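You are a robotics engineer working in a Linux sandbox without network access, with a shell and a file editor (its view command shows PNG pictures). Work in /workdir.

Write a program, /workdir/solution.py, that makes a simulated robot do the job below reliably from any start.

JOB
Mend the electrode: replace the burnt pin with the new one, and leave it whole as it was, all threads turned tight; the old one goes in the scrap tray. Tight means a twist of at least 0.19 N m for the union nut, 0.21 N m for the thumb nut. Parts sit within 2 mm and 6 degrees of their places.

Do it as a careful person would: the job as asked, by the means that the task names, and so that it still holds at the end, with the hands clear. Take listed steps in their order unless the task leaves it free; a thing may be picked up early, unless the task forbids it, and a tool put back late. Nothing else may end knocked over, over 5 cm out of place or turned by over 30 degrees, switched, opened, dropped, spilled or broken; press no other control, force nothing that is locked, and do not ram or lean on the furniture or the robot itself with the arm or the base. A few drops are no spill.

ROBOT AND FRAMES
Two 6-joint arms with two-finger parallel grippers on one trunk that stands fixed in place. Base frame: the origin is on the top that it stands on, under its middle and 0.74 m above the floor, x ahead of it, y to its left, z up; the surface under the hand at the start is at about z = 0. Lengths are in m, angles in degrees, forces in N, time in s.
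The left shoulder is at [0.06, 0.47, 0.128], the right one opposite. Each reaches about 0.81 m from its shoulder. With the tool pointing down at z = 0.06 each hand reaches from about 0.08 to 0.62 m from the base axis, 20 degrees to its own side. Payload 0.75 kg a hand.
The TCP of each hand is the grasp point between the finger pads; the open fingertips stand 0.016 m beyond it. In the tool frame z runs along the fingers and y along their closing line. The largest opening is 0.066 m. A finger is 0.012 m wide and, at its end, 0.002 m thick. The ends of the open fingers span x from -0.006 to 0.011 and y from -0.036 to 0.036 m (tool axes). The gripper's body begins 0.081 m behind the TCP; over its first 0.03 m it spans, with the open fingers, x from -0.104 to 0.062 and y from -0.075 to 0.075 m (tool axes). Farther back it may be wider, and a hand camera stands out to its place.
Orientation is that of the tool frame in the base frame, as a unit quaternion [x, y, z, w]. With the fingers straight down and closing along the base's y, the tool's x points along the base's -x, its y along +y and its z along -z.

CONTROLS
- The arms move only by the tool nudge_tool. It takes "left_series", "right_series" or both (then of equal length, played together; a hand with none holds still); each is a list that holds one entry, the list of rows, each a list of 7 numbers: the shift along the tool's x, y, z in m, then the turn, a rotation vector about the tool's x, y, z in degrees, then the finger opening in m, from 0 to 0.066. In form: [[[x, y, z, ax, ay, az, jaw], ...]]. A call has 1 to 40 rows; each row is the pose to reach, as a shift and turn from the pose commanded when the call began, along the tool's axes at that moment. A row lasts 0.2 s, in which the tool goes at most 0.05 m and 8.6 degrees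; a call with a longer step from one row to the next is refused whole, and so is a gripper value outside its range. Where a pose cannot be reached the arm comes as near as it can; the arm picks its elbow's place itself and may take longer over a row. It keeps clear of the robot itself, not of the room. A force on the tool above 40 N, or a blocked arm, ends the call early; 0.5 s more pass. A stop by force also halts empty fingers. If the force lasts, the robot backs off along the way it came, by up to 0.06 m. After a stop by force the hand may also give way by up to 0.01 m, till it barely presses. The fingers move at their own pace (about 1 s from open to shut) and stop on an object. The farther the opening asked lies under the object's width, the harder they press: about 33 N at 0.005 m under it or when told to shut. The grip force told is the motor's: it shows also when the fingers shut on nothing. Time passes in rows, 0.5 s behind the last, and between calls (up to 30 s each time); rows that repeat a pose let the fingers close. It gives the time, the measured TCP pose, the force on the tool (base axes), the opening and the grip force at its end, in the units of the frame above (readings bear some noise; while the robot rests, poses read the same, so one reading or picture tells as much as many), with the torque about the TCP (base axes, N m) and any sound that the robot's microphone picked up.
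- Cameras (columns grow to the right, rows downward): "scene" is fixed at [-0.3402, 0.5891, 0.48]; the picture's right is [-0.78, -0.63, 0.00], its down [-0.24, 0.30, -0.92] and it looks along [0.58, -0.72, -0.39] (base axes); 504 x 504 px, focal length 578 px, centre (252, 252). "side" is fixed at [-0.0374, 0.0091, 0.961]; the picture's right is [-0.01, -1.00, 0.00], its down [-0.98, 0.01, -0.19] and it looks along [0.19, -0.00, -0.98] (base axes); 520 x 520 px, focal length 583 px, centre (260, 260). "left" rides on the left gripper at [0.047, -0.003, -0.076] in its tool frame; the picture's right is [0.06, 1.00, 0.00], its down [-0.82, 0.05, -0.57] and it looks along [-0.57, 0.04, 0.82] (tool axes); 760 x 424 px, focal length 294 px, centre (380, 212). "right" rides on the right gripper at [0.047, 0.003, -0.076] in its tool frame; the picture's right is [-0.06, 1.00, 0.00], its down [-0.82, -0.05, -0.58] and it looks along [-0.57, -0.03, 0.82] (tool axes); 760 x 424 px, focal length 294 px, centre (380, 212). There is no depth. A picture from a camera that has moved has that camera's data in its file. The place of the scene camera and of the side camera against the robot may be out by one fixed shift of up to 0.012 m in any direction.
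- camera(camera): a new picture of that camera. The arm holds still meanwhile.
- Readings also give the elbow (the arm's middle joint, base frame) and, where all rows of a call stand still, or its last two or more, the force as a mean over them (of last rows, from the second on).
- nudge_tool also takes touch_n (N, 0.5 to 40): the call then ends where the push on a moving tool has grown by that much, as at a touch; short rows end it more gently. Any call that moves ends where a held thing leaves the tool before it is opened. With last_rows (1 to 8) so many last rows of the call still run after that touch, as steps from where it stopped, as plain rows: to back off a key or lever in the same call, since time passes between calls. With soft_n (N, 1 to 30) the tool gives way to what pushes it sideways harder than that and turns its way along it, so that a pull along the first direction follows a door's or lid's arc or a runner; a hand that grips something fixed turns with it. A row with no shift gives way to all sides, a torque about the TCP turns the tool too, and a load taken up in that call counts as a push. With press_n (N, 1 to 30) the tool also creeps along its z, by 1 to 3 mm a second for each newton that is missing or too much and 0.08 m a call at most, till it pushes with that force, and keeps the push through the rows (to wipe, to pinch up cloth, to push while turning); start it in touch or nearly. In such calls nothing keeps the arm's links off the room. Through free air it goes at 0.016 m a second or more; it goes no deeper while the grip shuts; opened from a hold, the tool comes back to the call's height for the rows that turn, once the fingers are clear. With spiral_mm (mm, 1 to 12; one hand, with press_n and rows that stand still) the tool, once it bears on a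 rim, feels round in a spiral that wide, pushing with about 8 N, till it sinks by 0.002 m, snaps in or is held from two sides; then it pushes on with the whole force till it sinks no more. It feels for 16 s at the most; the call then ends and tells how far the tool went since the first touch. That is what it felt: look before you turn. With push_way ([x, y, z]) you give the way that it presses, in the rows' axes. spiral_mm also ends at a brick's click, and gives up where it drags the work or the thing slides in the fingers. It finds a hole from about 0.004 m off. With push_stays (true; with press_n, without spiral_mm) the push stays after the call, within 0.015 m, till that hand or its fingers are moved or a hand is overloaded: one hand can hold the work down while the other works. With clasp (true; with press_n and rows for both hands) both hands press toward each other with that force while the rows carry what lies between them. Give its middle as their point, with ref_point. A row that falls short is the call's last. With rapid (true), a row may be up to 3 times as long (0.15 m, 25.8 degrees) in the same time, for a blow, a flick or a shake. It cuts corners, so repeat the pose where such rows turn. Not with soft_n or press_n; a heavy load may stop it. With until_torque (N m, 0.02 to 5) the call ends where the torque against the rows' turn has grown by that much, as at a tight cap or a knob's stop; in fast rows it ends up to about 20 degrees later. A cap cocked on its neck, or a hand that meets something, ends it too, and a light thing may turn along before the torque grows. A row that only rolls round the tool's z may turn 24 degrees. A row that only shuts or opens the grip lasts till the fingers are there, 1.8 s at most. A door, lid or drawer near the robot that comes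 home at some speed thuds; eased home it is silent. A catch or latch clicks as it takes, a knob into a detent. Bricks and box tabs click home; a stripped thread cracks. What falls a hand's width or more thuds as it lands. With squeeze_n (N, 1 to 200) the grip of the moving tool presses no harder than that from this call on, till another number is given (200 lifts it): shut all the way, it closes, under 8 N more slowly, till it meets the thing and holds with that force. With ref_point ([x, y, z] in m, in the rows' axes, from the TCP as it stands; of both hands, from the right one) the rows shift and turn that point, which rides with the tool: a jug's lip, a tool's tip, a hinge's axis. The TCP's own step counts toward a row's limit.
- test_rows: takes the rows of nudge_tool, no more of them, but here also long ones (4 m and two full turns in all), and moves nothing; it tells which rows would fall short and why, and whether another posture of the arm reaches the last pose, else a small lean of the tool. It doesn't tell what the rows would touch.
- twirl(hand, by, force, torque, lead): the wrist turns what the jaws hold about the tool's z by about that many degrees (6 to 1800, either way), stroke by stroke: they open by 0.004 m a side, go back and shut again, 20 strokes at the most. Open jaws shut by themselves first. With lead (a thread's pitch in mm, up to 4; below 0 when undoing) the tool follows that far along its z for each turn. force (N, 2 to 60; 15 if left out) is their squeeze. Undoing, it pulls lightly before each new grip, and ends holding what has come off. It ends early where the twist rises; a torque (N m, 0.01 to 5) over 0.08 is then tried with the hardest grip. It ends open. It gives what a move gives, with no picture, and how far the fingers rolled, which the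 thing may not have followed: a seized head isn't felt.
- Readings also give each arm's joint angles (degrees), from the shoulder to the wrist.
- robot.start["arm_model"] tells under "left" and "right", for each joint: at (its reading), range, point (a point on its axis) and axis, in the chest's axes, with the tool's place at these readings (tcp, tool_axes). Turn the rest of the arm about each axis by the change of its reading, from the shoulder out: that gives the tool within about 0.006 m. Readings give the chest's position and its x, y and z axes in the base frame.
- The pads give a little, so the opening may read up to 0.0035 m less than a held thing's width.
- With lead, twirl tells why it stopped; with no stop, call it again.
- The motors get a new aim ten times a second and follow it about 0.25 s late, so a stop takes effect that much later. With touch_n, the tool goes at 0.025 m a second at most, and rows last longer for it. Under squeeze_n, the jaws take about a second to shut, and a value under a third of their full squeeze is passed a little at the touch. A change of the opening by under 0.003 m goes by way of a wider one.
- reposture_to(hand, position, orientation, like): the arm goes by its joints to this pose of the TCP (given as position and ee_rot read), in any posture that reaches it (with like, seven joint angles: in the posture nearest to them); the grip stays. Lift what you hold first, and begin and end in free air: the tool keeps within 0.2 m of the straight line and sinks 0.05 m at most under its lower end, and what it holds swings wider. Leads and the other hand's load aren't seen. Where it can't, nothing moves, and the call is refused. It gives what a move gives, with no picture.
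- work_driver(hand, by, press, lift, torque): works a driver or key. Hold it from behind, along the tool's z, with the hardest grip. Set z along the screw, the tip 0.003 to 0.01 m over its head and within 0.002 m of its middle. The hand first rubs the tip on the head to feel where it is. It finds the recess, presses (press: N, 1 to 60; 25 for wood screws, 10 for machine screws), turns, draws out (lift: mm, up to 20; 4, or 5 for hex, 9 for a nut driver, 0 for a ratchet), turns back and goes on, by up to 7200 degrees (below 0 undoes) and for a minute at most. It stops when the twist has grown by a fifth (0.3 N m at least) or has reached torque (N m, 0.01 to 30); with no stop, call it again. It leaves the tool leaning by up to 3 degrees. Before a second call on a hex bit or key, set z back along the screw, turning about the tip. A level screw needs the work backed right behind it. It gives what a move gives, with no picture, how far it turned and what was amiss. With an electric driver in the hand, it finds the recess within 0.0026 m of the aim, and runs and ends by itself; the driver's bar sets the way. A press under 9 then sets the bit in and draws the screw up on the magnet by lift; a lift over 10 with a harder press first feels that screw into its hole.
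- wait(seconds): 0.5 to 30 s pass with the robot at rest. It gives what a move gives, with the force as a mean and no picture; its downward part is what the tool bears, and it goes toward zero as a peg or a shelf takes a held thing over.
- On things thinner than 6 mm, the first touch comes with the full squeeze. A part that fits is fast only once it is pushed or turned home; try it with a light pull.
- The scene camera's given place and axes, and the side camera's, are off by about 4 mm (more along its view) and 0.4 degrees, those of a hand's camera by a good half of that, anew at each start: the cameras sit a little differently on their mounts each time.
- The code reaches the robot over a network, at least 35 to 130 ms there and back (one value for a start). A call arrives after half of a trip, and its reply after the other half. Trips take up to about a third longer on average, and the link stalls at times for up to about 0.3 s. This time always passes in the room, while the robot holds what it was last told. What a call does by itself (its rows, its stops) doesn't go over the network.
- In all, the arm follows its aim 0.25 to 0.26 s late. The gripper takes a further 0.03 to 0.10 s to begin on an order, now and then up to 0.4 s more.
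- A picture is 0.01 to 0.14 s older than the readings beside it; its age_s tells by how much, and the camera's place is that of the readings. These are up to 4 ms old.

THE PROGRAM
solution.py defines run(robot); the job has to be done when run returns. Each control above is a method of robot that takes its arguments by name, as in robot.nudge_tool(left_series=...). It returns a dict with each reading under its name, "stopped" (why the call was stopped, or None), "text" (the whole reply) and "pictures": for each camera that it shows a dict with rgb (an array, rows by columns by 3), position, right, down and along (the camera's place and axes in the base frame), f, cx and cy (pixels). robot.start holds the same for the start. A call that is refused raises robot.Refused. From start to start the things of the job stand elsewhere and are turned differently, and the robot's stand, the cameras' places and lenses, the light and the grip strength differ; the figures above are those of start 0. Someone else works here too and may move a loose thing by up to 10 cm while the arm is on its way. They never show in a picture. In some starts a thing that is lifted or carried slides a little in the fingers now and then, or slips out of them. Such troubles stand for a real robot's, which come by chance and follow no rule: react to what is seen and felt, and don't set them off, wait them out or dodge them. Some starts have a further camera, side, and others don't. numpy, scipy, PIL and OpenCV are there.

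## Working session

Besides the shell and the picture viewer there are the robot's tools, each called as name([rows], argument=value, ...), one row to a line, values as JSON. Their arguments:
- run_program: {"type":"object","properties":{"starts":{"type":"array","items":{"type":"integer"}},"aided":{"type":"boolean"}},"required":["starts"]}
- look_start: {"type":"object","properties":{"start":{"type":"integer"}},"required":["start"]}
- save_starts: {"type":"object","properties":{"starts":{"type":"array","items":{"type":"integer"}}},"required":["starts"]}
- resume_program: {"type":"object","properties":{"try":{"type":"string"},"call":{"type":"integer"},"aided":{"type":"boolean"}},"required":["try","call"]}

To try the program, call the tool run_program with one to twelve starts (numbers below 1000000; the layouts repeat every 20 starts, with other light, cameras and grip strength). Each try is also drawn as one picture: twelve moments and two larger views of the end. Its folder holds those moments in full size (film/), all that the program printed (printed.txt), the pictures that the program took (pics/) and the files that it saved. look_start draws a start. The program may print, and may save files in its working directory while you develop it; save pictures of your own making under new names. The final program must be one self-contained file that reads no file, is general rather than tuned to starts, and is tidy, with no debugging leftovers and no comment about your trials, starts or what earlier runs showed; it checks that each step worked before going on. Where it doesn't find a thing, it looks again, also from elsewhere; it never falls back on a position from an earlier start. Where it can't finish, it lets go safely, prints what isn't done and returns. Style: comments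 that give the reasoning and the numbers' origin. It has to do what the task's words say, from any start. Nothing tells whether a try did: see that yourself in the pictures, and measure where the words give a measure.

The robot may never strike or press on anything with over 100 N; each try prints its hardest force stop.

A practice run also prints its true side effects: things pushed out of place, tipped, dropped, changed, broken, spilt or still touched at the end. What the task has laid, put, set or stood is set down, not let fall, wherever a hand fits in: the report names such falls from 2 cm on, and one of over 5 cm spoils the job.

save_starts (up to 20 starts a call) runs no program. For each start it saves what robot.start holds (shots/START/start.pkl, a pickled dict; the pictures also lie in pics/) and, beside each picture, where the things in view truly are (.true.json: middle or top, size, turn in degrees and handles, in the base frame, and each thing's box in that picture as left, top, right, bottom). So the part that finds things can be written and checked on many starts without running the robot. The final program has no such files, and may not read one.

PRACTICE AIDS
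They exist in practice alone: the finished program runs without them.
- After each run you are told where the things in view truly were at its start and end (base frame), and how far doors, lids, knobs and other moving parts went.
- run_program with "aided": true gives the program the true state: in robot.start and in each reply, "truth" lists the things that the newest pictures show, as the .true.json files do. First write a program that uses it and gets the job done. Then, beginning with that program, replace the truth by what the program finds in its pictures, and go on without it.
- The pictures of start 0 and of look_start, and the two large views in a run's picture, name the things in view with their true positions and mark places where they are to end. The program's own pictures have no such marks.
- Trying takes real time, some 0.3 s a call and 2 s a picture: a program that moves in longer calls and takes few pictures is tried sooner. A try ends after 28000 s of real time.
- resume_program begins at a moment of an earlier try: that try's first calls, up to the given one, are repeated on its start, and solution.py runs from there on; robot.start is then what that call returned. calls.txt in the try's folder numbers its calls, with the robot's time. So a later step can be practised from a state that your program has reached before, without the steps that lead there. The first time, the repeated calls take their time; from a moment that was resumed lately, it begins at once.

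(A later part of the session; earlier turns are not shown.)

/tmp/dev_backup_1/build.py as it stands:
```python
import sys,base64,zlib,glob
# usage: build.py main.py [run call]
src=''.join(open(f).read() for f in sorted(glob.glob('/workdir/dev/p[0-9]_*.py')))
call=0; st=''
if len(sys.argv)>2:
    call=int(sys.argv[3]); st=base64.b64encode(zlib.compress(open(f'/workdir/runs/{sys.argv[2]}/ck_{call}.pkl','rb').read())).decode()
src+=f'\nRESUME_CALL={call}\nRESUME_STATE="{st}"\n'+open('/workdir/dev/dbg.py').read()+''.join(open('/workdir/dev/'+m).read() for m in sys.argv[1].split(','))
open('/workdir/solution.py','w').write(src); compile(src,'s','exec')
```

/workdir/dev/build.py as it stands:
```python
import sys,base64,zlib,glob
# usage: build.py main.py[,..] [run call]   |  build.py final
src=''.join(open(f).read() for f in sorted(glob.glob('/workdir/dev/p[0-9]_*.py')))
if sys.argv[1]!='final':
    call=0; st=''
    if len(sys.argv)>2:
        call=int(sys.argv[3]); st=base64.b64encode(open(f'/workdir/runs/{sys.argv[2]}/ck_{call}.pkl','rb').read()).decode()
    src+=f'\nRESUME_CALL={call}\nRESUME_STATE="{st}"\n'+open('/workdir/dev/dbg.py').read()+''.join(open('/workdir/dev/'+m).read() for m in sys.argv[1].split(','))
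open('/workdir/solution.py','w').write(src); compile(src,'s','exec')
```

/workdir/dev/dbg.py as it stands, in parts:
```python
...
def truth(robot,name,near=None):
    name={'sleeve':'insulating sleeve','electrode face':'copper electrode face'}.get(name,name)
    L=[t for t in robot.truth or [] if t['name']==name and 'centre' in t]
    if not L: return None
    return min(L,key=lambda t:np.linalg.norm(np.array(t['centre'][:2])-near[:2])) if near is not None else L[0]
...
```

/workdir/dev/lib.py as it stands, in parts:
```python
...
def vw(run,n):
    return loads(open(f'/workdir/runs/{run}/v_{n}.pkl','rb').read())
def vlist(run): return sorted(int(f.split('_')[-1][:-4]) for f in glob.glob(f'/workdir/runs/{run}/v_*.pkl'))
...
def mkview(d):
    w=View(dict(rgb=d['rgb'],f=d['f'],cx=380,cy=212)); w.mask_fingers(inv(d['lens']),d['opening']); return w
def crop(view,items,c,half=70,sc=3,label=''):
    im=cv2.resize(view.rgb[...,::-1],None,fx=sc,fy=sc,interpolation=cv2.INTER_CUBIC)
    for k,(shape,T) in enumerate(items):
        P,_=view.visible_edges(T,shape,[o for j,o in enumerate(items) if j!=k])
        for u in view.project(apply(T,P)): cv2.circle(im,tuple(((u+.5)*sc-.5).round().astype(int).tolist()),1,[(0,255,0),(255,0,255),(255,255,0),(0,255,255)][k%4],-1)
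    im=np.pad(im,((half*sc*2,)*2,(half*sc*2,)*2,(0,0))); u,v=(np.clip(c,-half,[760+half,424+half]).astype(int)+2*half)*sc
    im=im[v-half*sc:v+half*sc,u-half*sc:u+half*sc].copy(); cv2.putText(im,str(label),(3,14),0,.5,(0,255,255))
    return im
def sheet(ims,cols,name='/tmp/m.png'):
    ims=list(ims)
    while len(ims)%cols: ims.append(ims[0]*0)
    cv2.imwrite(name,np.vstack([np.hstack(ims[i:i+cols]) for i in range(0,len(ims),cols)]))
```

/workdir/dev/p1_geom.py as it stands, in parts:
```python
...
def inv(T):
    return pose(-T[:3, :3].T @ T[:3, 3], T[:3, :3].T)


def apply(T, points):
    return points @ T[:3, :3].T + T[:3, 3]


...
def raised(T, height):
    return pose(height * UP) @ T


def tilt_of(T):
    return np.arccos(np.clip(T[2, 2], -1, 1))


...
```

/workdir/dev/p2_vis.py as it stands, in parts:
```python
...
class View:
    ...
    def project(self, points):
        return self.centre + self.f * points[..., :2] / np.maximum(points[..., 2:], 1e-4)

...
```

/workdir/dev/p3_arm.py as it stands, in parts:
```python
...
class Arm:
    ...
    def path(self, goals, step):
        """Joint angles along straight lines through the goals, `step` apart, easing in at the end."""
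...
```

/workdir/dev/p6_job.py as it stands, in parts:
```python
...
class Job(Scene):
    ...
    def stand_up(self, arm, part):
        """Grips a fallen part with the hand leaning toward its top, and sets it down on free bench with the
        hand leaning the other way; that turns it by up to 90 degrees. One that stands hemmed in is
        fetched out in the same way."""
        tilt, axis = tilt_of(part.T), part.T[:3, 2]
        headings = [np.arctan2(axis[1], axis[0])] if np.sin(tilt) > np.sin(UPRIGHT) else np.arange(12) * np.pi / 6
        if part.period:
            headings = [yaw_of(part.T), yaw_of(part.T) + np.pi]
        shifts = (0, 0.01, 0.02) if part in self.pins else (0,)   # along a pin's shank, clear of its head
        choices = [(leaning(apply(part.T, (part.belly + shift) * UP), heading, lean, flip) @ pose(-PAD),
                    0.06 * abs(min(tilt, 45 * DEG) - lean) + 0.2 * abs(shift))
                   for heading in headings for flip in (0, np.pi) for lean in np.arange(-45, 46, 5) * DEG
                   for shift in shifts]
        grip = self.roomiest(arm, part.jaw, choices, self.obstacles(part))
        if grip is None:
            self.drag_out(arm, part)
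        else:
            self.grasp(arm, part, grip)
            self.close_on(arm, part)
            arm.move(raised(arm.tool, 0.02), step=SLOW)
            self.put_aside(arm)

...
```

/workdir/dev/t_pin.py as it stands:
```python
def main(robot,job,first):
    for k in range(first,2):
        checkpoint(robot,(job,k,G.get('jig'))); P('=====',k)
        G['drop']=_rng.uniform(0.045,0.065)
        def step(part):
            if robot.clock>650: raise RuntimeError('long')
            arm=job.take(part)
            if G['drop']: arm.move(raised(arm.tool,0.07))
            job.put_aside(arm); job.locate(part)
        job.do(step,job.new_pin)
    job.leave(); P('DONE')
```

```bash
cd /workdir; python3 - <<'E'
p='dev/p6_job.py'; s=open(p).read()
old="""        tilt, axis = tilt_of(part.T), part.T[:3, 2]
"""
new="""        part.T = raised(part.T, max(-apply(part.T, part.cloud)[:, 2].min(), 0))   # pictures tell depth least well
        tilt, axis = tilt_of(part.T), part.T[:3, 2]
"""
assert old in s; s=s.replace(old,new)
open(p,'w').write(s)
E
python3 dev/build.py hooks.py,t_drop.py,t_pin.py
```

```text
(no output)
```

run_program(starts=[22,25,32,33], aided=true)

```text
start 22: the program ran to its end; ended at 500 s after 217 calls; force stops 0; side effects: none; picture: runs/025_start22/film.png
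truly, at the start (base frame, m): new pin middle [0.21, -0.19, 0.037], turned -90.0 degrees; copper electrode face middle [0.15, 0.0, 0.074], turned -90.0 degrees; spatter guard middle [0.15, 0.0, 0.077], turned -90.0 degrees; union nut middle [0.15, 0.0, 0.061], turned -90.0 degrees; thumb nut middle [0.15, 0.058, 0.091], turned -90.0 degrees; thumb nut middle [0.15, -0.058, 0.091], turned -90.0 degrees; burnt pin middle [0.15, 0.0, 0.073], turned -90.0 degrees; scrap tray top [0.21, 0.26, 0.004], turned -87.0 degrees; leaflet middle [0.452, 0.028, 0.133], turned -92.0 degrees; scrap tray middle [0.21, 0.26, 0.014], turned -87.0 degrees
truly, at the end (base frame, m): new pin middle [0.272, -0.418, 0.033], turned -97.0 degrees; copper electrode face middle [0.15, 0.0, 0.074], turned -90.0 degrees; spatter guard middle [0.15, 0.0, 0.077], turned -90.0 degrees; union nut middle [0.15, 0.0, 0.061], turned -90.0 degrees; thumb nut middle [0.15, 0.058, 0.091], turned -90.0 degrees; thumb nut middle [0.15, -0.058, 0.091], turned -90.0 degrees; burnt pin middle [0.15, 0.0, 0.073], turned -90.0 degrees; scrap tray top [0.21, 0.26, 0.004], turned -87.0 degrees; scrap tray middle [0.21, 0.26, 0.014], turned -87.0 degrees; leaflet middle [0.452, 0.028, 0.133], turned -92.0 degrees
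2 retries; 6 searches; 216 495s measure True 0.82 135 new pin at [ 273.7 -418.7   32.6] tilt 0.4 err [  | 217 499s DONE | real 632 cpu 63

start 25: the program ran to its end; ended at 1018 s after 309 calls; force stops 0; side effects: none; picture: runs/025_start25/film.png
truly, at the start (base frame, m): new pin middle [0.09, 0.19, 0.037], turned 90.0 degrees; copper electrode face middle [0.15, 0.0, 0.074], turned 90.0 degrees; spatter guard middle [0.15, 0.0, 0.077], turned 90.0 degrees; union nut middle [0.15, 0.0, 0.061], turned 90.0 degrees; thumb nut middle [0.15, -0.058, 0.091], turned 90.0 degrees; thumb nut middle [0.15, 0.058, 0.091], turned 90.0 degrees; burnt pin middle [0.15, 0.0, 0.073], turned 90.0 degrees; scrap tray top [0.09, -0.26, 0.004], turned 93.0 degrees; scrap tray middle [0.09, -0.26, 0.014], turned 93.0 degrees
truly, at the end (base frame, m): new pin middle [-0.011, 0.093, 0.007], turned -17.0 degrees; copper electrode face middle [0.15, 0.0, 0.074], turned 90.0 degrees; spatter guard middle [0.15, 0.0, 0.077], turned 90.0 degrees; union nut middle [0.15, 0.0, 0.061], turned 90.0 degrees; thumb nut middle [0.15, -0.058, 0.091], turned 90.0 degrees; thumb nut middle [0.15, 0.058, 0.091], turned 90.0 degrees; burnt pin middle [0.15, 0.0, 0.073], turned 90.0 degrees; scrap tray top [0.09, -0.26, 0.004], turned 93.0 degrees; scrap tray middle [0.09, -0.26, 0.014], turned 93.0 degrees; leaflet middle [-0.199, -0.014, 0.133], turned 101.0 degrees
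3 retries; 4 searches; RuntimeError: long | real 1367 cpu 335

start 32: the program ran to its end; ended at 317 s after 134 calls; force stops 1, the hardest at 46 N; side effects: none; picture: runs/025_start32/film.png
truly, at the start (base frame, m): new pin middle [0.04, 0.19, 0.037], turned 90.0 degrees; copper electrode face middle [0.1, 0.0, 0.074], turned 90.0 degrees; spatter guard middle [0.1, 0.0, 0.077], turned 90.0 degrees; union nut middle [0.1, 0.0, 0.061], turned 90.0 degrees; thumb nut middle [0.1, -0.058, 0.091], turned 90.0 degrees; thumb nut middle [0.1, 0.058, 0.091], turned 90.0 degrees; burnt pin middle [0.1, 0.0, 0.073], turned 90.0 degrees; scrap tray top [0.04, -0.26, 0.004], turned 93.0 degrees; scrap tray middle [0.04, -0.26, 0.014], turned 93.0 degrees
truly, at the end (base frame, m): new pin middle [0.112, 0.279, 0.033], turned 147.0 degrees; copper electrode face middle [0.1, 0.0, 0.074], turned 90.0 degrees; spatter guard middle [0.1, 0.0, 0.077], turned 90.0 degrees; union nut middle [0.1, 0.0, 0.061], turned 90.0 degrees; thumb nut middle [0.1, -0.058, 0.091], turned 90.0 degrees; thumb nut middle [0.1, 0.058, 0.091], turned 90.0 degrees; burnt pin middle [0.1, 0.0, 0.073], turned 90.0 degrees; scrap tray top [0.04, -0.26, 0.004], turned 93.0 degrees; scrap tray middle [0.04, -0.26, 0.014], turned 93.0 degrees
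2 retries; 4 searches; 133 314s measure True 0.93 141 new pin at [115.7 277.5  33.7] tilt 0.4 err [ 3.7 | 134 317s DONE | real 419 cpu 62

start 33: the program ran to its end; ended at 852 s after 250 calls; force stops 0; side effects: none; picture: runs/025_start33/film.png
truly, at the start (base frame, m): new pin middle [0.21, -0.19, 0.037], turned -90.0 degrees; copper electrode face middle [0.15, 0.0, 0.074], turned -90.0 degrees; spatter guard middle [0.15, 0.0, 0.077], turned -90.0 degrees; union nut middle [0.15, 0.0, 0.061], turned -90.0 degrees; thumb nut middle [0.15, 0.058, 0.091], turned -90.0 degrees; thumb nut middle [0.15, -0.058, 0.091], turned -90.0 degrees; burnt pin middle [0.15, 0.0, 0.073], turned -90.0 degrees; scrap tray top [0.21, 0.26, 0.004], turned -87.0 degrees; leaflet middle [0.358, -0.111, 0.133], turned -97.0 degrees; scrap tray middle [0.21, 0.26, 0.014], turned -87.0 degrees
truly, at the end (base frame, m): new pin middle [0.2, -0.091, 0.007], turned 95.0 degrees; copper electrode face middle [0.15, 0.0, 0.074], turned -90.0 degrees; spatter guard middle [0.15, 0.0, 0.077], turned -90.0 degrees; union nut middle [0.15, 0.0, 0.061], turned -90.0 degrees; thumb nut middle [0.15, 0.058, 0.091], turned -90.0 degrees; thumb nut middle [0.15, -0.058, 0.091], turned -90.0 degrees; burnt pin middle [0.15, 0.0, 0.073], turned -90.0 degrees; scrap tray top [0.21, 0.26, 0.004], turned -87.0 degrees; leaflet middle [0.358, -0.111, 0.133], turned -97.0 degrees; scrap tray middle [0.21, 0.26, 0.014], turned -87.0 degrees
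3 retries; 2 searches; RuntimeError: long | real 1127 cpu 260
```

```bash
cd /workdir; for s in 22 25 32 33; do echo "== $s"; grep -v "sight\|checkpoint\|calibrated" runs/025_start$s/dev.txt | cut -c1-200; done
```

```text
== 22
15 33s surveyed scrap tray at [209.7 262.5  13.7] tilt 0.0 err [-0.3  2.5 -0.3] true tilt 0 yaw -87.0 new pin at [ 211.8 -190.9   37. ] tilt 0.0 err [ 1.8 -0.9  0. ] true tilt 0 yaw -90.0
15 33s ===== 0
23 61s measure True 0.74 114 new pin at [ 210.5 -189.7   37.1] tilt 0.4 err [0.5 0.3 0.1] true tilt 0 yaw -90.0 moved [-1.3  1.1  0.1]
28 69s measure True 0.91 170 new pin at [ 210.8 -189.3   37.2] tilt 0.5 err [0.8 0.7 0.2] true tilt 0 yaw -90.0 moved [0.1 0.5 0.1]
29 71s closed right new pin 8.7 yaw 0 lean 0 belly [ 2.7  0.  19.4]
31 75s DROP new pin at [ 211.3 -190.7   98.9] tilt 1.0 err [ 0.3  0.3 -0.1] true tilt 1 yaw -90.0
dropped new pin; trying again
34 81s SEARCH new pin at [ 211.2 -191.2   99.2] tilt 1.0 err [-16.8  -7.2  77.2] true tilt 94 yaw -10.0
38 88s inspect False [ 210.6 -191.3   39.7] 
44 110s inspect True [ 228.2 -184.2   21.9] new pin at [ 228.5 -184.    20.6] tilt 96.1 err [ 0.5 -0.  -1.4] true tilt 94 yaw -10.0
46 115s measure True 0.71 132 new pin at [ 227.8 -183.7   19.5] tilt 96.7 err [-0.2  0.3 -2.5] true tilt 94 yaw -10.0 moved [-0.3  0.3 -0.8]
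46 115s STAND_UP new pin at [ 227.8 -183.7   19.5] tilt 96.7 err [-0.2  0.3 -2.5] true tilt 94 yaw -10.0
55 139s closed right new pin 8.7 yaw -100 lean 35 belly [ 4.3 -0.  15.2]
58 150s hold 0.36 104 belly [ 3.4 -0.2 15.1] shift [-0.9 -0.2 -0.1] turn [0.1 5.8 0.1] new pin at [ 294.6 -262.5   40.5] tilt 7.7 err [-0.4 -0.5  0.5] true tilt 11 yaw 78.0
60 STOPPED stopped in row 5 (right hand): the force on the tool changed by as much as was asked; the 
60 154s lower True entry miss [ 1.  -0.4] end miss [-0.2 -0.4  0.2] F [-5.3, -1.8, 0.6]
62 159s stood new pin at [ 298.6 -260.4   33.7] tilt 14.4 err [26.6 -7.4 26.7] true tilt 94 yaw 70.0
62 159s SEARCH new pin at [ 298.6 -260.4   33.7] tilt 14.4 err [26.6 -7.4 26.7] true tilt 94 yaw 70.0
66 166s inspect False [ 306. -264.   33.] 
72 182s inspect True [ 271.6 -254.8    6. ] new pin at [ 273.5 -252.2    5.6] tilt 94.5 err [ 1.5  0.8 -1.4] true tilt 94 yaw 70.0
74 185s measure True 0.73 131 new pin at [ 272.8 -252.9    5.4] tilt 94.7 err [ 0.8  0.1 -1.6] true tilt 94 yaw 70.0 moved [-0.2  0.6 -0.1]
74 185s STAND_UP new pin at [ 272.8 -252.9    5.4] tilt 94.7 err [ 0.8  0.1 -1.6] true tilt 94 yaw 70.0
82 203s closed right new pin 8.7 yaw 160 lean 35 belly [ 1.5 -0.  12.4]
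86 215s hold 0.25 132 belly [ 2.7 -0.2 15.3] shift [ 1.2 -0.2  3. ] turn [-0.2 -2.   0.4] new pin at [ 291.3 -282.4   40.6] tilt 2.0 err [4.3 0.6 0.6] true tilt 0 yaw -76.0
89 222s lower True entry miss [-0.1 -1.2] end miss [-3.7 -1.4 -0.7] F [-1.2, -1.2, 3.0]
91 227s stood new pin at [ 291.5 -275.8   33.9] tilt 0.8 err [4.5 1.2 0.9] true tilt 0 yaw -76.0
91 227s SEARCH new pin at [ 291.5 -275.8   33.9] tilt 0.8 err [4.5 1.2 0.9] true tilt 0 yaw -76.0
95 235s inspect False [ 291.9 -275.8   33. ] 
101 250s inspect True [ 283.9 -239.9    6.4] new pin at [ 283.3 -240.4    6.1] tilt 91.0 err [ 0.3  0.6 -0.9] true tilt 94 yaw 36.0
103 254s measure True 0.60 136 new pin at [ 283.  -239.7    5.3] tilt 91.0 err [-0.   1.3 -1.7] true tilt 94 yaw 36.0 moved [-0.1  0.8 -0.8]
103 254s STAND_UP new pin at [ 283.  -239.7    5.3] tilt 91.0 err [-0.   1.3 -1.7] true tilt 94 yaw 36.0
112 276s closed right new pin 8.7 yaw -86 lean 45 belly [ 3.4  0.  12.3]
115 286s hold 0.47 90 belly [ 2.2  0.  14.1] shift [-1.2  0.   1.8] turn [ 0.  -3.2  0. ] new pin at [ 303.9 -259.3   44. ] tilt 2.4 err [ 1.9 -0.3 -0. ] true tilt 2 yaw -18.0
117 290s lower True entry miss [1.4 0. ] end miss [ 0.4 -0.5 -0.3] F [-0.8, -1.0, 3.1]
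119 295s stood new pin at [ 306.3 -255.9   33.4] tilt 0.3 err [ 2.3 -0.9  0.4] true tilt 0 yaw -17.0
119 295s SEARCH new pin at [ 306.3 -255.9   33.4] tilt 0.3 err [ 2.3 -0.9  0.4] true tilt 0 yaw -17.0
123 303s inspect True [ 306.2 -255.9   33. ] new pin at [ 305.4 -255.2   33.1] tilt 0.5 err [ 1.4 -0.2  0.1] true tilt 0 yaw -17.0
125 309s measure True 0.70 148 new pin at [ 305.6 -255.4   33.3] tilt 0.3 err [ 1.6 -0.4  0.3] true tilt 0 yaw -17.0 moved [ 0.2 -0.1  0.2]
129 315s measure True 0.78 218 new pin at [ 305.5 -255.3   33.9] tilt 0.1 err [ 1.5 -0.3  0.9] true tilt 0 yaw -17.0 moved [0.2 0.1 0.6]
130 317s closed right new pin 8.7 yaw 0 lean 0 belly [ 2.3  0.  20.4]
133 321s hold 0.09 151 belly [ 2.  -0.2 20.6] shift [-0.3 -0.2  0.2] turn [0.4 0.6 0. ] new pin at [ 308.1 -256.7   48.4] tilt 0.8 err [1.1 0.3 0.4] true tilt 1 yaw -17.0
134 325s lower True entry miss [-1.6  0.2] end miss [-1.6 -0.2 -0.3] F [6.3, 4.7, 4.8]
138 330s measure True 0.72 143 new pin at [ 307.9 -256.4   33.7] tilt 0.1 err [ 0.9 -0.4  0.7] true tilt 0 yaw -17.0 moved [-0.6 -0.4  0.4]
138 330s ===== 1
140 332s measure True 0.75 143 new pin at [ 307.7 -256.1   33.2] tilt 1.1 err [ 0.7 -0.1  0.2] true tilt 0 yaw -17.0 moved [ 0.3  0.2 -0.5]
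143 338s measure True 0.81 219 new pin at [ 308.3 -256.    33.8] tilt 0.1 err [ 1.3 -0.   0.8] true tilt 0 yaw -17.0 moved [-0.   0.1  0.6]
144 340s closed right new pin 8.7 yaw 0 lean 0 belly [ 2.8 -0.  19.4]
146 344s DROP new pin at [ 306.5 -257.4   96.9] tilt 0.7 err [ 0.5 -0.4  0.9] true tilt 1 yaw -18.0
dropped new pin; trying again
149 350s SEARCH new pin at [ 307.4 -257.2   97. ] tilt 0.5 err [ 9.4 69.8 90. ] true tilt 94 yaw -6.0
153 356s inspect False [ 307.1 -257.2   33. ] 
159 371s inspect False [ 345.7 -175.3   33.6] 
163 384s inspect True [ 297.9 -327.6    5.9] new pin at [ 299.8 -326.8    5.7] tilt 94.9 err [ 1.8  0.2 -1.3] true tilt 94 yaw -6.0
165 387s measure True 0.63 131 new pin at [ 299.8 -326.7    6. ] tilt 94.8 err [ 1.8  0.3 -1. ] true tilt 94 yaw -6.0 moved [-0.3  0.1  0.3]
165 387s STAND_UP new pin at [ 299.8 -326.7    6. ] tilt 94.8 err [ 1.8  0.3 -1. ] true tilt 94 yaw -6.0
173 403s closed right new pin 8.7 yaw 82 lean 46 belly [ 5.2 -0.  13.3]
176 415s hold 0.31 178 belly [11.6 -0.1  6.8] shift [ 6.4 -0.1 -6.4] turn [-0.4 24.8 -0.3] new pin at [ 301.2 -325.1   50.7] tilt 25.3 err [ 2.2 -1.1  8.7] true tilt 2 yaw -96.0
181 STOPPED stopped in row 3 (right hand): the force on the tool changed by as much as was asked; the 
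182 STOPPED stopped in row 3 (right hand): the force on the tool changed by as much as was asked; the 
182 425s lower False entry miss [-0.3 -0.5] end miss [-0.2 -0.5 -8.5] F [2.4, 0.9, 2.7]
185 432s hold 0.21 177 belly [11.6  0.  11.5] shift [-0.   0.2  4.7] turn [0.  0.8 0.1] new pin at [ 272.3 -368.4   43. ] tilt 0.6 err [-2.7 -2.4  5. ] true tilt 24 yaw -65.0
188 STOPPED stopped in row 4 (right hand): the force on the tool changed by as much as was asked; the 
189 STOPPED stopped in row 3 (right hand): the force on the tool changed by as much as was asked; the 
189 442s lower False entry miss [ 0.6 -0.3] end miss [-0.3  0.2 -4.4] F [-2.0, -1.3, 1.4]
192 448s hold 0.24 203 belly [ 4.2 -0.  12. ] shift [-7.3 -0.   0.5] turn [  0.5 -25.2   0.4] new pin at [ 282.3 -416.2   46.6] tilt 25.4 err [ 1.3 -1.2  1.6] true tilt 25 yaw -95.0
194 STOPPED stopped in row 7 (right hand): the force on the tool changed by as much as was asked; the 
195 455s lower True entry miss [-0.3 -0.4] end miss [-0.9 -0.5 -0.8] F [-0.7, 0.3, 9.6]
197 459s stood new pin at [ 275.8 -417.7   33.7] tilt 0.1 err [ 1.8 -0.7  0.7] true tilt 0 yaw -96.0
197 459s SEARCH new pin at [ 275.8 -417.7   33.7] tilt 0.1 err [ 1.8 -0.7  0.7] true tilt 0 yaw -96.0
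201 466s inspect True [ 275.8 -417.7   33. ] new pin at [ 275.3 -417.4   34.3] tilt 0.3 err [ 1.3 -0.4  1.3] true tilt 0 yaw -96.0
203 472s measure True 0.78 152 new pin at [ 275.4 -417.7   34.7] tilt 0.2 err [ 1.4 -0.7  1.7] true tilt 0 yaw -96.0 moved [ 0.1 -0.1  0.4]
206 478s measure True 0.82 218 new pin at [ 275.7 -417.8   34.8] tilt 0.1 err [ 1.7 -0.8  1.8] true tilt 0 yaw -96.0 moved [ 0.5 -0.2  0. ]
207 479s closed right new pin 9.0 yaw 0 lean 0 belly [ 3.  -0.  20.2]
210 484s hold 0.12 156 belly [ 5.6 -0.2 28.2] shift [ 2.5 -0.2  8. ] turn [  0.1 -13.9   0. ] new pin at [ 272.1 -418.6   41.2] tilt 14.2 err [-1.9 -1.6 -6.8] true tilt 0 yaw -96.0
212 490s lower True entry miss [-0.4 -0.8] end miss [-1.6  0.3  0.9] F [-2.7, 0.1, -0.7]
216 495s measure True 0.82 135 new pin at [ 273.7 -418.7   32.6] tilt 0.4 err [ 1.7 -0.7 -0.4] true tilt 0 yaw -97.0 moved [-2.9 -0.1  0.5]
217 499s DONE
real 632 cpu 63
== 25
15 32s surveyed scrap tray at [  87.9 -258.9   13.7] tilt 0.0 err [-2.1  1.1 -0.3] true tilt 0 yaw 93.0 new pin at [ 89.5 191.6  37. ] tilt 0.0 err [-0.5  1.6 -0. ] true tilt 0 yaw 90.0
15 32s ===== 0
24 66s measure True 0.84 109 new pin at [ 89.  189.3  37. ] tilt 0.6 err [-1.  -0.7 -0. ] true tilt 0 yaw 90.0 moved [-0.9 -2.1 -0. ]
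27 72s measure True 0.87 161 new pin at [ 89.7 189.1  36.7] tilt 0.4 err [-0.3 -0.9 -0.3] true tilt 0 yaw 90.0 moved [ 0.8 -0.5 -0.2]
28 74s closed left new pin 8.8 yaw 0 lean 0 belly [ 2.4  0.  20.5]
30 78s DROP new pin at [ 89.8 191.1  94.3] tilt 0.4 err [-0.2 -0.9  0.3] true tilt 0 yaw 90.0
dropped new pin; trying again
33 84s SEARCH new pin at [ 89.8 191.2  94.3] tilt 0.4 err [ 0.8 94.2 87.3] true tilt 94 yaw -81.0
37 90s inspect True [ 89.6 191.2  39.7] new pin at [ 84.8 199.4  50. ] tilt 18.5 err [ -4.2 102.4  43. ] true tilt 94 yaw -81.0
39 97s measure False 0.58 116 new pin at [ 84.8 199.4  50. ] tilt 18.5 err [ -4.2 102.4  43. ] true tilt 94 yaw -81.0 moved [0. 0. 0.]
45 115s inspect True [ 77.2 189.4  49.7] new pin at [ 76.5 189.6  49.5] tilt 21.0 err [-12.5  92.6  42.5] true tilt 94 yaw -81.0
47 122s measure False 0.42 130 new pin at [ 76.5 189.6  49.5] tilt 21.0 err [-12.5  92.6  42.5] true tilt 94 yaw -81.0 moved [0. 0. 0.]
51 132s inspect True [86.5 95.2  6.4] new pin at [89.3 96.5  3.9] tilt 96.9 err [ 0.3 -0.5 -3.1] true tilt 94 yaw -81.0
53 138s measure True 0.60 121 new pin at [89.  96.1  3.1] tilt 97.2 err [-0.  -0.9 -3.9] true tilt 94 yaw -81.0 moved [ 0.4 -0.5 -0.7]
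53 138s STAND_UP new pin at [89.  96.1  3.1] tilt 97.2 err [-0.  -0.9 -3.9] true tilt 94 yaw -81.0
58 149s closed left new pin 8.5 yaw -90 lean 15 belly [ 1.2  0.  11.2]
61 173s hold 0.35 131 belly [ 0.9 -0.  12.2] shift [-0.3 -0.   1. ] turn [ 0.1 -2.9  0.1] new pin at [ 17.9 140.1  42.9] tilt 51.5 err [-2.1 -0.9  0.9] true tilt 51 yaw 148.0
64 178s lower True entry miss [-0.7  1. ] end miss [-1.   1.1 -0.8] F [-0.3, -0.9, 0.2]
66 183s stood new pin at [ 17.4 140.3  26.3] tilt 54.3 err [-4.6 -0.7 19.3] true tilt 94 yaw 46.0
66 183s SEARCH new pin at [ 17.4 140.3  26.3] tilt 54.3 err [-4.6 -0.7 19.3] true tilt 94 yaw 46.0
70 191s inspect False [ -6.1 153.3  33. ] 
76 209s inspect True [ 20.8 138.6   7.1] new pin at [ 21.1 139.3   6.4] tilt 93.1 err [-0.9 -1.7 -0.6] true tilt 94 yaw 46.0
78 214s measure True 0.70 129 new pin at [ 21.2 140.8   6.6] tilt 93.3 err [-0.8 -0.2 -0.4] true tilt 94 yaw 46.0 moved [-1.1 -0.9  0.3]
78 214s STAND_UP new pin at [ 21.2 140.8   6.6] tilt 93.3 err [-0.8 -0.2 -0.4] true tilt 94 yaw 46.0
84 230s closed left new pin 8.6 yaw 153 lean 30 belly [ 3.3 -0.  12.4]
87 248s hold 0.42 95 belly [ 3.3  0.  12.1] shift [ 0.1  0.  -0.4] turn [-0.  -0.7 -0. ] new pin at [-14.9 124.9  47.3] tilt 16.9 err [-1.9 -2.1  2.3] true tilt 17 yaw 79.0
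90 253s lower True entry miss [0.8 0.5] end miss [-1.   1.5 -1.5] F [1.7, -0.4, 1.3]
92 257s stood new pin at [-14.  120.9  35.5] tilt 15.4 err [-3.  27.9 28.5] true tilt 94 yaw -17.0
92 257s SEARCH new pin at [-14.  120.9  35.5] tilt 15.4 err [-3.  27.9 28.5] true tilt 94 yaw -17.0
97 271s inspect False [-14.2 129.7  33. ] 
103 291s inspect True [-14.5  91.3   6.6] new pin at [-13.5  93.    4.3] tilt 96.8 err [-2.5  0.  -2.7] true tilt 94 yaw -17.0
107 304s inspect False [85.5 52.6 16.1] 
114 331s inspect False [ 84.2 -25.   30.5] 
119 350s inspect False [83.6 85.1 30.1] 
121 361s inspect False [-59.   21.   30.2] 
125 371s inspect False [-152.9  195.7   30.2] 
131 389s inspect False [95.9 80.2 43.7] 
135 402s inspect False [98.8 77.8 30.2] 
141 423s inspect False [ 81.9 193.1  30.3] 
145 436s inspect False [-172.9  196.8   19.4] 
149 449s inspect False [-163.   200.7   33.6] 
156 478s inspect False [  38.1 -284.7   19.6] 
160 491s inspect False [  38.5 -271.7   14.7] 
164 503s inspect False [  32.1 -270.1   37.5] 
171 527s inspect False [182.4  77.5  43.7] 
175 542s inspect False [191.9  81.6  30.2] 
184 580s inspect False [  48.6 -205.6   37. ] 
188 593s inspect False [ 110.9 -203.1   23.5] 
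192 606s inspect False [ 108.  -202.9   37.1] 
201 636s inspect False [-131.3  424.    33.5] 
the new pin is nowhere to be seen; trying again
202 640s SEARCH new pin at [-14.  120.9  35.5] tilt 15.4 err [-3.  27.9 28.5] true tilt 94 yaw -17.0
206 648s inspect False [-14.2 129.7  33. ] 
212 668s inspect True [-15.3  91.2   6.5] new pin at [-13.6  92.    6. ] tilt 94.0 err [-2.6 -1.  -1. ] true tilt 94 yaw -17.0
216 682s inspect False [86.4 52.8 16.2] 
220 696s inspect False [81.8 80.7 30.3] 
222 703s inspect False [-47.5  46.3  33.4] 
226 718s inspect True [ 79.8 187.2  30.4] new pin at [ 76.4 190.2  49.5] tilt 21.3 err [87.4 97.2 42.5] true tilt 94 yaw -17.0
228 725s measure False 0.42 130 new pin at [ 76.4 190.2  49.5] tilt 21.3 err [87.4 97.2 42.5] true tilt 94 yaw -17.0 moved [0. 0. 0.]
233 740s inspect False [ 84.4 -26.2  30.4] 
236 755s inspect False [-61.4  22.8  33.3] 
240 765s inspect False [-153.2  195.8   30.2] 
246 785s inspect False [95.6 79.9 43.6] 
250 799s inspect False [127.7  10.4  30.3] 
259 840s inspect False [  36.5 -282.5   19.6] 
263 853s inspect False [  32.7 -279.    33.5] 
267 867s inspect False [  37.1 -268.5   14.7] 
271 880s inspect False [  34.  -229.1   19.5] 
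278 908s inspect False [186.   76.6  33.6] 
287 944s inspect False [  48.4 -205.3   37. ] 
291 957s inspect False [ 109.8 -202.9   23.5] 
295 970s inspect False [  60.1 -204.7   37.4] 
299 984s inspect False [ 109.4 -203.3   10.1] 
308 1013s inspect False [-131.5  424.    33.5] 
the new pin is nowhere to be seen; trying again
Traceback (most recent call last):
  File "solution.py", line 1857, in run
    main(robot,job,first)
    ~~~~^^^^^^^^^^^^^^^^^
  File "solution.py", line 1909, in main
    job.do(step,job.new_pin)
    ~~~~~~^^^^^^^^^^^^^^^^^^
  File "solution.py", line 1714, in do
    return step(part)
  File "solution.py", line 1905, in step
    if robot.clock>650: raise RuntimeError('long')
                        ^^^^^^^^^^^^^^^^^^^^^^^^^^
RuntimeError: long

real 1367 cpu 335
== 32
15 32s surveyed scrap tray at [  41.4 -260.4   13.7] tilt 0.0 err [ 1.4 -0.4 -0.3] true tilt 0 yaw 93.0 new pin at [ 39.7 192.7  37. ] tilt 0.0 err [-0.3  2.7  0. ] true tilt 0 yaw 90.0
15 32s ===== 0
24 66s measure True 0.83 121 new pin at [ 41.9 190.1  36.9] tilt 0.5 err [ 1.9  0.1 -0.1] true tilt 0 yaw 90.0 moved [ 1.9 -2.5 -0.1]
28 72s measure True 0.92 167 new pin at [ 42.7 189.3  36.5] tilt 0.5 err [ 2.7 -0.7 -0.5] true tilt 0 yaw 90.0 moved [ 0.8 -0.9 -0.4]
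29 74s closed left new pin 8.9 yaw 0 lean 0 belly [ 1.6  0.  20.6]
31 78s DROP new pin at [ 42.2 189.4  87.2] tilt 0.5 err [ 2.2 -0.6  0.2] true tilt 1 yaw 90.0
dropped new pin; trying again
34 84s SEARCH new pin at [ 42.4 189.3  87.4] tilt 0.5 err [ 2.4 -0.7 50.4] true tilt 0 yaw 50.0
38 90s inspect True [ 42.2 189.2  39.7] new pin at [ 40.5 190.1  45.7] tilt 0.2 err [0.5 0.1 8.7] true tilt 0 yaw 50.0
40 100s measure True 0.82 131 new pin at [ 40.3 189.9  45.2] tilt 0.7 err [ 0.3 -0.1  8.2] true tilt 0 yaw 50.0 moved [-0.4  0.1 -0.4]
43 105s measure True 0.78 182 new pin at [ 40.1 189.2  41.2] tilt 0.6 err [ 0.1 -0.8  4.2] true tilt 0 yaw 50.0 moved [ 0.4 -1.1 -4. ]
44 107s closed left new pin 8.6 yaw 0 lean 0 belly [ 2.9  0.  24.3]
47 112s hold 0.54 118 belly [ 1.6 -0.1 26. ] shift [-1.3 -0.1  1.8] turn [ 0.2 -0.2  0. ] new pin at [ 98.7 187.9  47.4] tilt 0.3 err [ 1.7 -1.1  2.4] true tilt 1 yaw 50.0
48 STOPPED stopped in row 7 (left hand): the force on the tool changed by as much as was asked; the c
49 STOPPED stopped in row 3 (left hand): the force on the tool changed by as much as was asked; the c
49 116s lower True entry miss [-0.8  0.1] end miss [ 0.2 -1.5 -2.7] F [0.0, 8.0, -2.4]
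53 122s measure True 0.97 141 new pin at [ 97.3 190.6  35.2] tilt 0.1 err [ 2.3 -1.4  2.2] true tilt 0 yaw 50.0 moved [-0.4  0.6 -0.5]
53 122s ===== 1
55 124s measure True 0.97 141 new pin at [ 97.3 190.5  34.8] tilt 0.0 err [ 2.3 -1.5  1.8] true tilt 0 yaw 50.0 moved [-0.1 -0.2 -0.4]
58 129s measure True 0.95 204 new pin at [ 98.4 190.4  33.8] tilt 0.0 err [ 3.4 -1.6  0.8] true tilt 0 yaw 50.0 moved [ 1.1 -0.1 -1. ]
59 131s closed left new pin 8.6 yaw 0 lean 0 belly [ 2.4 -0.  20.7]
61 135s DROP new pin at [ 97.4 191.2  91.5] tilt 0.1 err [ 2.4 -0.8  1.5] true tilt 1 yaw 51.0
dropped new pin; trying again
64 141s SEARCH new pin at [ 97.4 191.1  91.6] tilt 0.1 err [  6.4 -64.9  84.6] true tilt 94 yaw -2.0
68 148s inspect False [ 97.4 191.2  33. ] 
74 172s inspect True [ 90.3 256.1   6.5] new pin at [ 92.9 255.2   7.1] tilt 92.9 err [ 1.9 -0.8  0.1] true tilt 94 yaw -2.0
76 176s measure True 0.76 131 new pin at [ 92.8 254.7   7.2] tilt 92.8 err [ 1.8 -1.3  0.2] true tilt 94 yaw -2.0 moved [ 0.7 -0.4 -0. ]
76 176s STAND_UP new pin at [ 92.8 254.7   7.2] tilt 92.8 err [ 1.8 -1.3  0.2] true tilt 94 yaw -2.0
82 STOPPED stopped in row 3 (left hand): the force on the tool passed its limit at 46 N (the readings
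84 190s closed left new pin 8.6 yaw -86 lean 25 belly [ 3.3 -0.  12.2]
87 203s hold 0.34 94 belly [ 2.4  0.1 12.1] shift [-0.9  0.1 -0.1] turn [-0.  -0.2 -0.1] new pin at [105.6 266.5  48.3] tilt 19.9 err [ 6.6 -2.5  2.3] true tilt 21 yaw 143.0
88 STOPPED stopped in row 6 (left hand): the force on the tool changed by as much as was asked; the c
89 STOPPED stopped in row 3 (left hand): the force on the tool changed by as much as was asked; the c
89 206s lower True entry miss [-0.1  0.7] end miss [ 0.9  0.2 -0.9] F [-0.6, 0.5, 0.1]
91 210s stood new pin at [104.6 266.9  34.7] tilt 19.5 err [26.6 -5.1 27.7] true tilt 94 yaw 81.0
91 210s SEARCH new pin at [104.6 266.9  34.7] tilt 19.5 err [26.6 -5.1 27.7] true tilt 94 yaw 81.0
95 218s inspect False [115.6 267.3  33. ] 
101 241s inspect True [ 78.6 269.6   6.3] new pin at [ 81.  272.    6.1] tilt 94.1 err [ 3.   0.  -0.9] true tilt 94 yaw 81.0
103 246s measure True 0.60 124 new pin at [ 80.7 271.8   5.2] tilt 94.3 err [ 2.7 -0.2 -1.8] true tilt 94 yaw 81.0 moved [-0.1  2.3 -0.7]
103 246s STAND_UP new pin at [ 80.7 271.8   5.2] tilt 94.3 err [ 2.7 -0.2 -1.8] true tilt 94 yaw 81.0
106 257s closed left new pin 8.6 yaw -1 lean 45 belly [ 3.6  0.  12.7]
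110 270s hold 0.40 86 belly [ 1.6  0.2 16.2] shift [-2.   0.2  3.5] turn [-0.1 -1.7 -0.1] new pin at [113.  278.6  43.6] tilt 1.1 err [ 5.  -3.4 -1.4] true tilt 1 yaw 146.0
112 274s lower True entry miss [ 0.7 -0.7] end miss [ 1.1 -0.4  1.8] F [2.9, -1.7, -0.7]
114 279s stood new pin at [114.5 279.1  31.2] tilt 0.1 err [ 6.5 -2.9 -1.8] true tilt 0 yaw 146.0
114 279s SEARCH new pin at [114.5 279.1  31.2] tilt 0.1 err [ 6.5 -2.9 -1.8] true tilt 0 yaw 146.0
118 286s inspect True [114.5 279.1  33. ] new pin at [111.6 280.6  33.1] tilt 0.5 err [ 3.6 -1.4  0.1] true tilt 0 yaw 146.0
120 293s measure True 0.94 141 new pin at [111.9 280.9  33. ] tilt 0.5 err [ 3.9 -1.1 -0. ] true tilt 0 yaw 146.0 moved [ 0.3  0.2 -0.1]
123 298s measure True 0.97 204 new pin at [113.  280.8  33.5] tilt 0.4 err [ 5.  -1.2  0.5] true tilt 0 yaw 146.0 moved [ 1.1 -0.1  0.5]
124 300s closed left new pin 8.9 yaw 0 lean 0 belly [ 1.4 -0.  19.4]
127 304s hold 0.49 113 belly [ 1.3  0.2 19.2] shift [-0.1  0.2 -0.1] turn [-0.4  0.1 -0. ] new pin at [116.3 278.4  48.8] tilt 0.5 err [ 4.3 -1.6  0.8] true tilt 1 yaw 146.0
129 308s lower True entry miss [-0.7  0.4] end miss [-0.9  1.2 -0.6] F [1.5, 0.7, 4.5]
133 314s measure True 0.93 141 new pin at [115.7 277.5  33.7] tilt 0.4 err [ 3.7 -1.5  0.7] true tilt 0 yaw 147.0 moved [-1.2  0.2  0.2]
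134 317s DONE
real 419 cpu 62
== 33
15 32s surveyed scrap tray at [212.3 261.7  13.8] tilt 0.0 err [ 2.3  1.7 -0.3] true tilt 0 yaw -87.0 new pin at [ 212.1 -191.4   37. ] tilt 0.0 err [ 2.1 -1.4  0. ] true tilt 0 yaw -90.0
15 32s ===== 0
23 63s measure True 0.80 136 new pin at [ 210.5 -189.3   36.9] tilt 0.5 err [ 0.5  0.7 -0.1] true tilt 0 yaw -90.0 moved [-1.3  1.8 -0.1]
28 71s measure True 0.85 190 new pin at [ 210.6 -189.    36.5] tilt 1.1 err [ 0.6  1.  -0.5] true tilt 0 yaw -90.0 moved [ 0.3 -0.  -0.4]
29 72s closed right new pin 9.1 yaw 120 lean 0 belly [ 3.  -0.  20.6]
31 77s DROP new pin at [ 210.6 -189.9   96.9] tilt 1.4 err [-0.4  1.1 -0.1] true tilt 0 yaw -90.0
dropped new pin; trying again
34 84s SEARCH new pin at [ 210.6 -189.9   96.9] tilt 1.4 err [ 10.6 -98.9  89.9] true tilt 94 yaw 95.0
38 93s inspect False [ 210.9 -190.6   39.7] 
44 115s inspect False [192.8 -83.3  33.4] 
48 129s inspect False [167.5 -63.  111.9] 
52 143s inspect False [168.7 -46.9  96.5] 
60 169s inspect False [ 159.8 -102.4   33.4] 
64 183s inspect False [168.  -97.3  19.5] 
70 208s inspect False [ 244.4 -305.9   33.3] 
70 208s inspect False [ 465.9 -309.1    6.4] 
76 229s inspect False [191.1 -96.4  33.1] 
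80 243s inspect False [197.9 -84.4  43.6] 
86 267s inspect True [199.7 -90.1   6.1] new pin at [200.5 -90.8   5.1] tilt 96.6 err [ 0.5  0.2 -1.9] true tilt 94 yaw 95.0
88 274s measure False 0.57 108 new pin at [200.5 -90.8   5.1] tilt 96.6 err [ 0.5  0.2 -1.9] true tilt 94 yaw 95.0 moved [0. 0. 0.]
92 284s inspect False [ 173.6 -102.7   33.7] 
96 299s inspect False [192.1 -95.4  19.2] 
102 322s inspect False [ 251.2 -315.9   30. ] 
109 351s inspect False [197.9 205.   10.2] 
114 368s inspect False [172.8   2.   33.5] 
119 389s inspect False [298.3  97.8  30.1] 
131 433s inspect False [308.7 105.4  19.6] 
135 442s inspect False [323.  103.3   6.2] 
141 466s inspect False [195.  -69.9  19.4] 
the new pin is nowhere to be seen; trying again
142 474s SEARCH new pin at [ 210.6 -189.9   96.9] tilt 1.4 err [ 10.6 -98.9  89.9] true tilt 94 yaw 95.0
146 482s inspect False [ 210.9 -190.6   39.7] 
152 501s inspect False [193.  -83.7  33.4] 
156 518s inspect False [ 265.8 -319.2   14.7] 
160 532s inspect False [ 253.9 -307.    30.2] 
168 556s inspect False [101.9 -83.4  33.3] 
172 570s inspect False [ 164.4 -101.9   30.2] 
178 592s inspect False [ 211.  -198.9   30.3] 
178 592s inspect False [ 467.1 -308.     6.4] 
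184 614s inspect False [176.1 -75.4 115.2] 
188 628s inspect False [193.6 -96.7  33.5] 
194 650s inspect True [200.6 -89.8   6.2] new pin at [200.7 -90.8   4.9] tilt 96.4 err [ 0.7  0.2 -2.1] true tilt 94 yaw 95.0
196 657s measure False 0.53 107 new pin at [200.7 -90.8   4.9] tilt 96.4 err [ 0.7  0.2 -2.1] true tilt 94 yaw 95.0 moved [0. 0. 0.]
200 667s inspect False [ 175.  -102.    33.7] 
204 682s inspect False [192.9 -94.9  19.3] 
210 704s inspect False [ 247.8 -319.1   33.4] 
217 733s inspect False [176.5  33.  115. ] 
221 748s inspect False [198.  205.4  10.3] 
225 761s inspect False [256.3 223.   33.6] 
230 777s inspect False [173.6 -10.8  33. ] 
241 823s inspect False [293.5 105.5  33. ] 
245 837s inspect False [306.7 103.6  19.6] 
249 847s inspect False [321.3 101.4   6. ] 
the new pin is nowhere to be seen; trying again
Traceback (most recent call last):
  File "solution.py", line 1857, in run
    main(robot,job,first)
    ~~~~^^^^^^^^^^^^^^^^^
  File "solution.py", line 1909, in main
    job.do(step,job.new_pin)
    ~~~~~~^^^^^^^^^^^^^^^^^^
  File "solution.py", line 1714, in do
    return step(part)
  File "solution.py", line 1905, in step
    if robot.clock>650: raise RuntimeError('long')
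                        ^^^^^^^^^^^^^^^^^^^^^^^^^^
RuntimeError: long

real 1127 cpu 260
```

```bash
cd /workdir; cat dev/o8.py; cat /tmp/d.py; cat dev/pv.py
```

```text
# offline: per-piece support of pin candidates in every inspect
import sys,re,time; sys.path.insert(0,'/workdir/dev')
from o7 import *
from multiprocessing import Pool
def pieces(job,view,thing,T):
    cam=view.arm.camera(view); S=inv(cam)@T; oth=job.in_front(view,thing,T); out=[]
    pts,ways=view.visible_edges(S,thing.shape,oth)
    if len(pts)<5: return [0]*6
    uv,n,J=view.linearise(S,pts,ways); where,clear=view.edges_near(uv,n,3)
    vote=(clear*np.exp(-0.5*(where/0.7)**2)).sum(1); hit=vote/(vote+0.15)
    for lo,hi in ((-1,0.0101),(0.0101,0.056),(0.056,1)):
        m=(pts[:,2]>lo)&(pts[:,2]<=hi); out+=[hit[m].sum(),m.sum()]
    return out
def one(a):
    run,n,name,place=a
    if sum(k<=n and k>n-6 for k in vlist(run))<2: return []
    job,views,thing,d,R=setup(run,n,name); place=apply(inv(d['base']),place*MM); t=truth(R,name); res=[]
    for first,second in zip(views,views[::-1]):
        seen=apply(inv(first.arm.camera(first)),place)
        for fit in job.guesses(first,thing,first.project(seen),first.f*0.012/seen[2]):
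          for free,fit in enumerate((fit,job.fit(first,thing,fit.T,spread(2,8),False))):
            o=job.fit(second,thing,fit.T,spread(1,2),False)
            if job.possible(thing,fit.T) and o.count and fit.count:
                p=apply(d['base']@fit.T,thing.middle)
                res.append(dict(run=run,n=n,p=p,tilt=tilt_of(fit.T)/DEG,err=np.linalg.norm(p-t['centre']) if t else 1,ttilt=t and t['tilt'],e=(p-t['centre'])*1000 if t else 0,free=free,sh=(fit.share,o.share),cl=(fit.clutter,o.clutter),ct=(fit.count,o.count)))
    return res
if __name__=='__main__':
    jobs=[]
    for f in sorted(glob.glob('/workdir/runs/02[234]*/dev.txt')):
        seen=[]
        for l in open(f):
            m=re.search(r'SEARCH (.*) at',l)
            if m: name=m[1]
            m=re.match(r'(\d+) \d+s inspect (\w+) \[(.*?)\](.*)',l)
            if m and 'pin' in name:
                p=np.array(m[3].split(),float)
                if m[2]=='True' and 'tilt 1[56]' not in l and not re.search(r'tilt 1[56]\d',l) or all(np.linalg.norm(p-q)>8 for q in seen): jobs.append((f.split('/')[-2],int(m[1]),name,p))
                seen.append(p)
    print(len(jobs))
    with Pool(2) as p: pickle.dump(sum(p.map(one,jobs),[]),open('/tmp/pins.pkl','wb'))
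import pickle,numpy as np,collections
np.set_printoptions(precision=2,suppress=True,linewidth=200)
D=pickle.load(open('/tmp/pins.pkl','rb'))
G=collections.defaultdict(list)
for r in D: G[r['run'],r['n']].append(r)
for k,L in G.items():
    T=[r for r in L if r['err']<0.005 and abs(r['tilt']-r['ttilt'])<8]
    if T:
        r=max(T,key=lambda r:sum(r['sh']))
        b=max(L,key=lambda r:sum((s-0.3)*c for s,c in zip(r['sh'],r['ct'])))
        print(k[0][2:3],k[0][-2:],k[1],round(r['tilt']),f"sh {np.mean(r['sh']):.2f} min {min(r['sh']):.2f} cl {np.mean(r['cl']):.2f}",sum(r['ct']),r['free'],'best',b['e'].round(1),round(b['tilt']),b['free'],f"{np.mean(b['sh']):.2f}")
F=[r for r in D if r['err']>0.045 and sum(r['ct'])>100]
for lo in np.arange(0,0.4,0.04):
    S=sorted([(round(float(np.mean(r['sh'])),2),sum(r['ct'])) for r in F if lo<=np.mean(r['cl'])<lo+0.04])[::-1]
    print(round(lo,2),len(S),S[:6])
import sys; sys.path.insert(0,'/workdir/dev')
from lib import *
# pv.py run cols scale n1 n2 ...
run=sys.argv[1]; sc=float(sys.argv[3]); ims=[]
for n in sys.argv[4:]:
    im=cv2.resize(vw(run,n)['rgb'][...,::-1],None,fx=sc,fy=sc,interpolation=cv2.INTER_AREA); cv2.putText(im,n,(3,14),0,.5,(0,255,255)); ims.append(im)
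sheet(ims,int(sys.argv[2]))
```

```bash
cd /workdir; cat > dev/o12.py <<'E'
import sys,re,time; sys.path.insert(0,'/workdir/dev')
from o7 import *
ims=[]
for run,n in [('025_start33',40),('025_start33',86),('025_start33',88),('025_start33',84),('025_start25',37),('025_start25',45),('025_start25',51),('025_start25',103),('025_start22',95),('025_start22',74),('025_start32',101),('025_start32',38)]:
    n=[k for k in vlist(run) if k<=n][-1]
    d=vw(run,n); w=mkview(d)
    class R: truth=d['truth']
    t=truth(R,'new pin'); c=apply(inv(d['base']@d['camera']),np.array(t['centre']))
    ims.append(crop(w,[],w.project(c),80,2,f'{run[-2:]} {n}'))
sheet(ims,4)
E
python3 dev/o12.py
```

```text
(no output)
```

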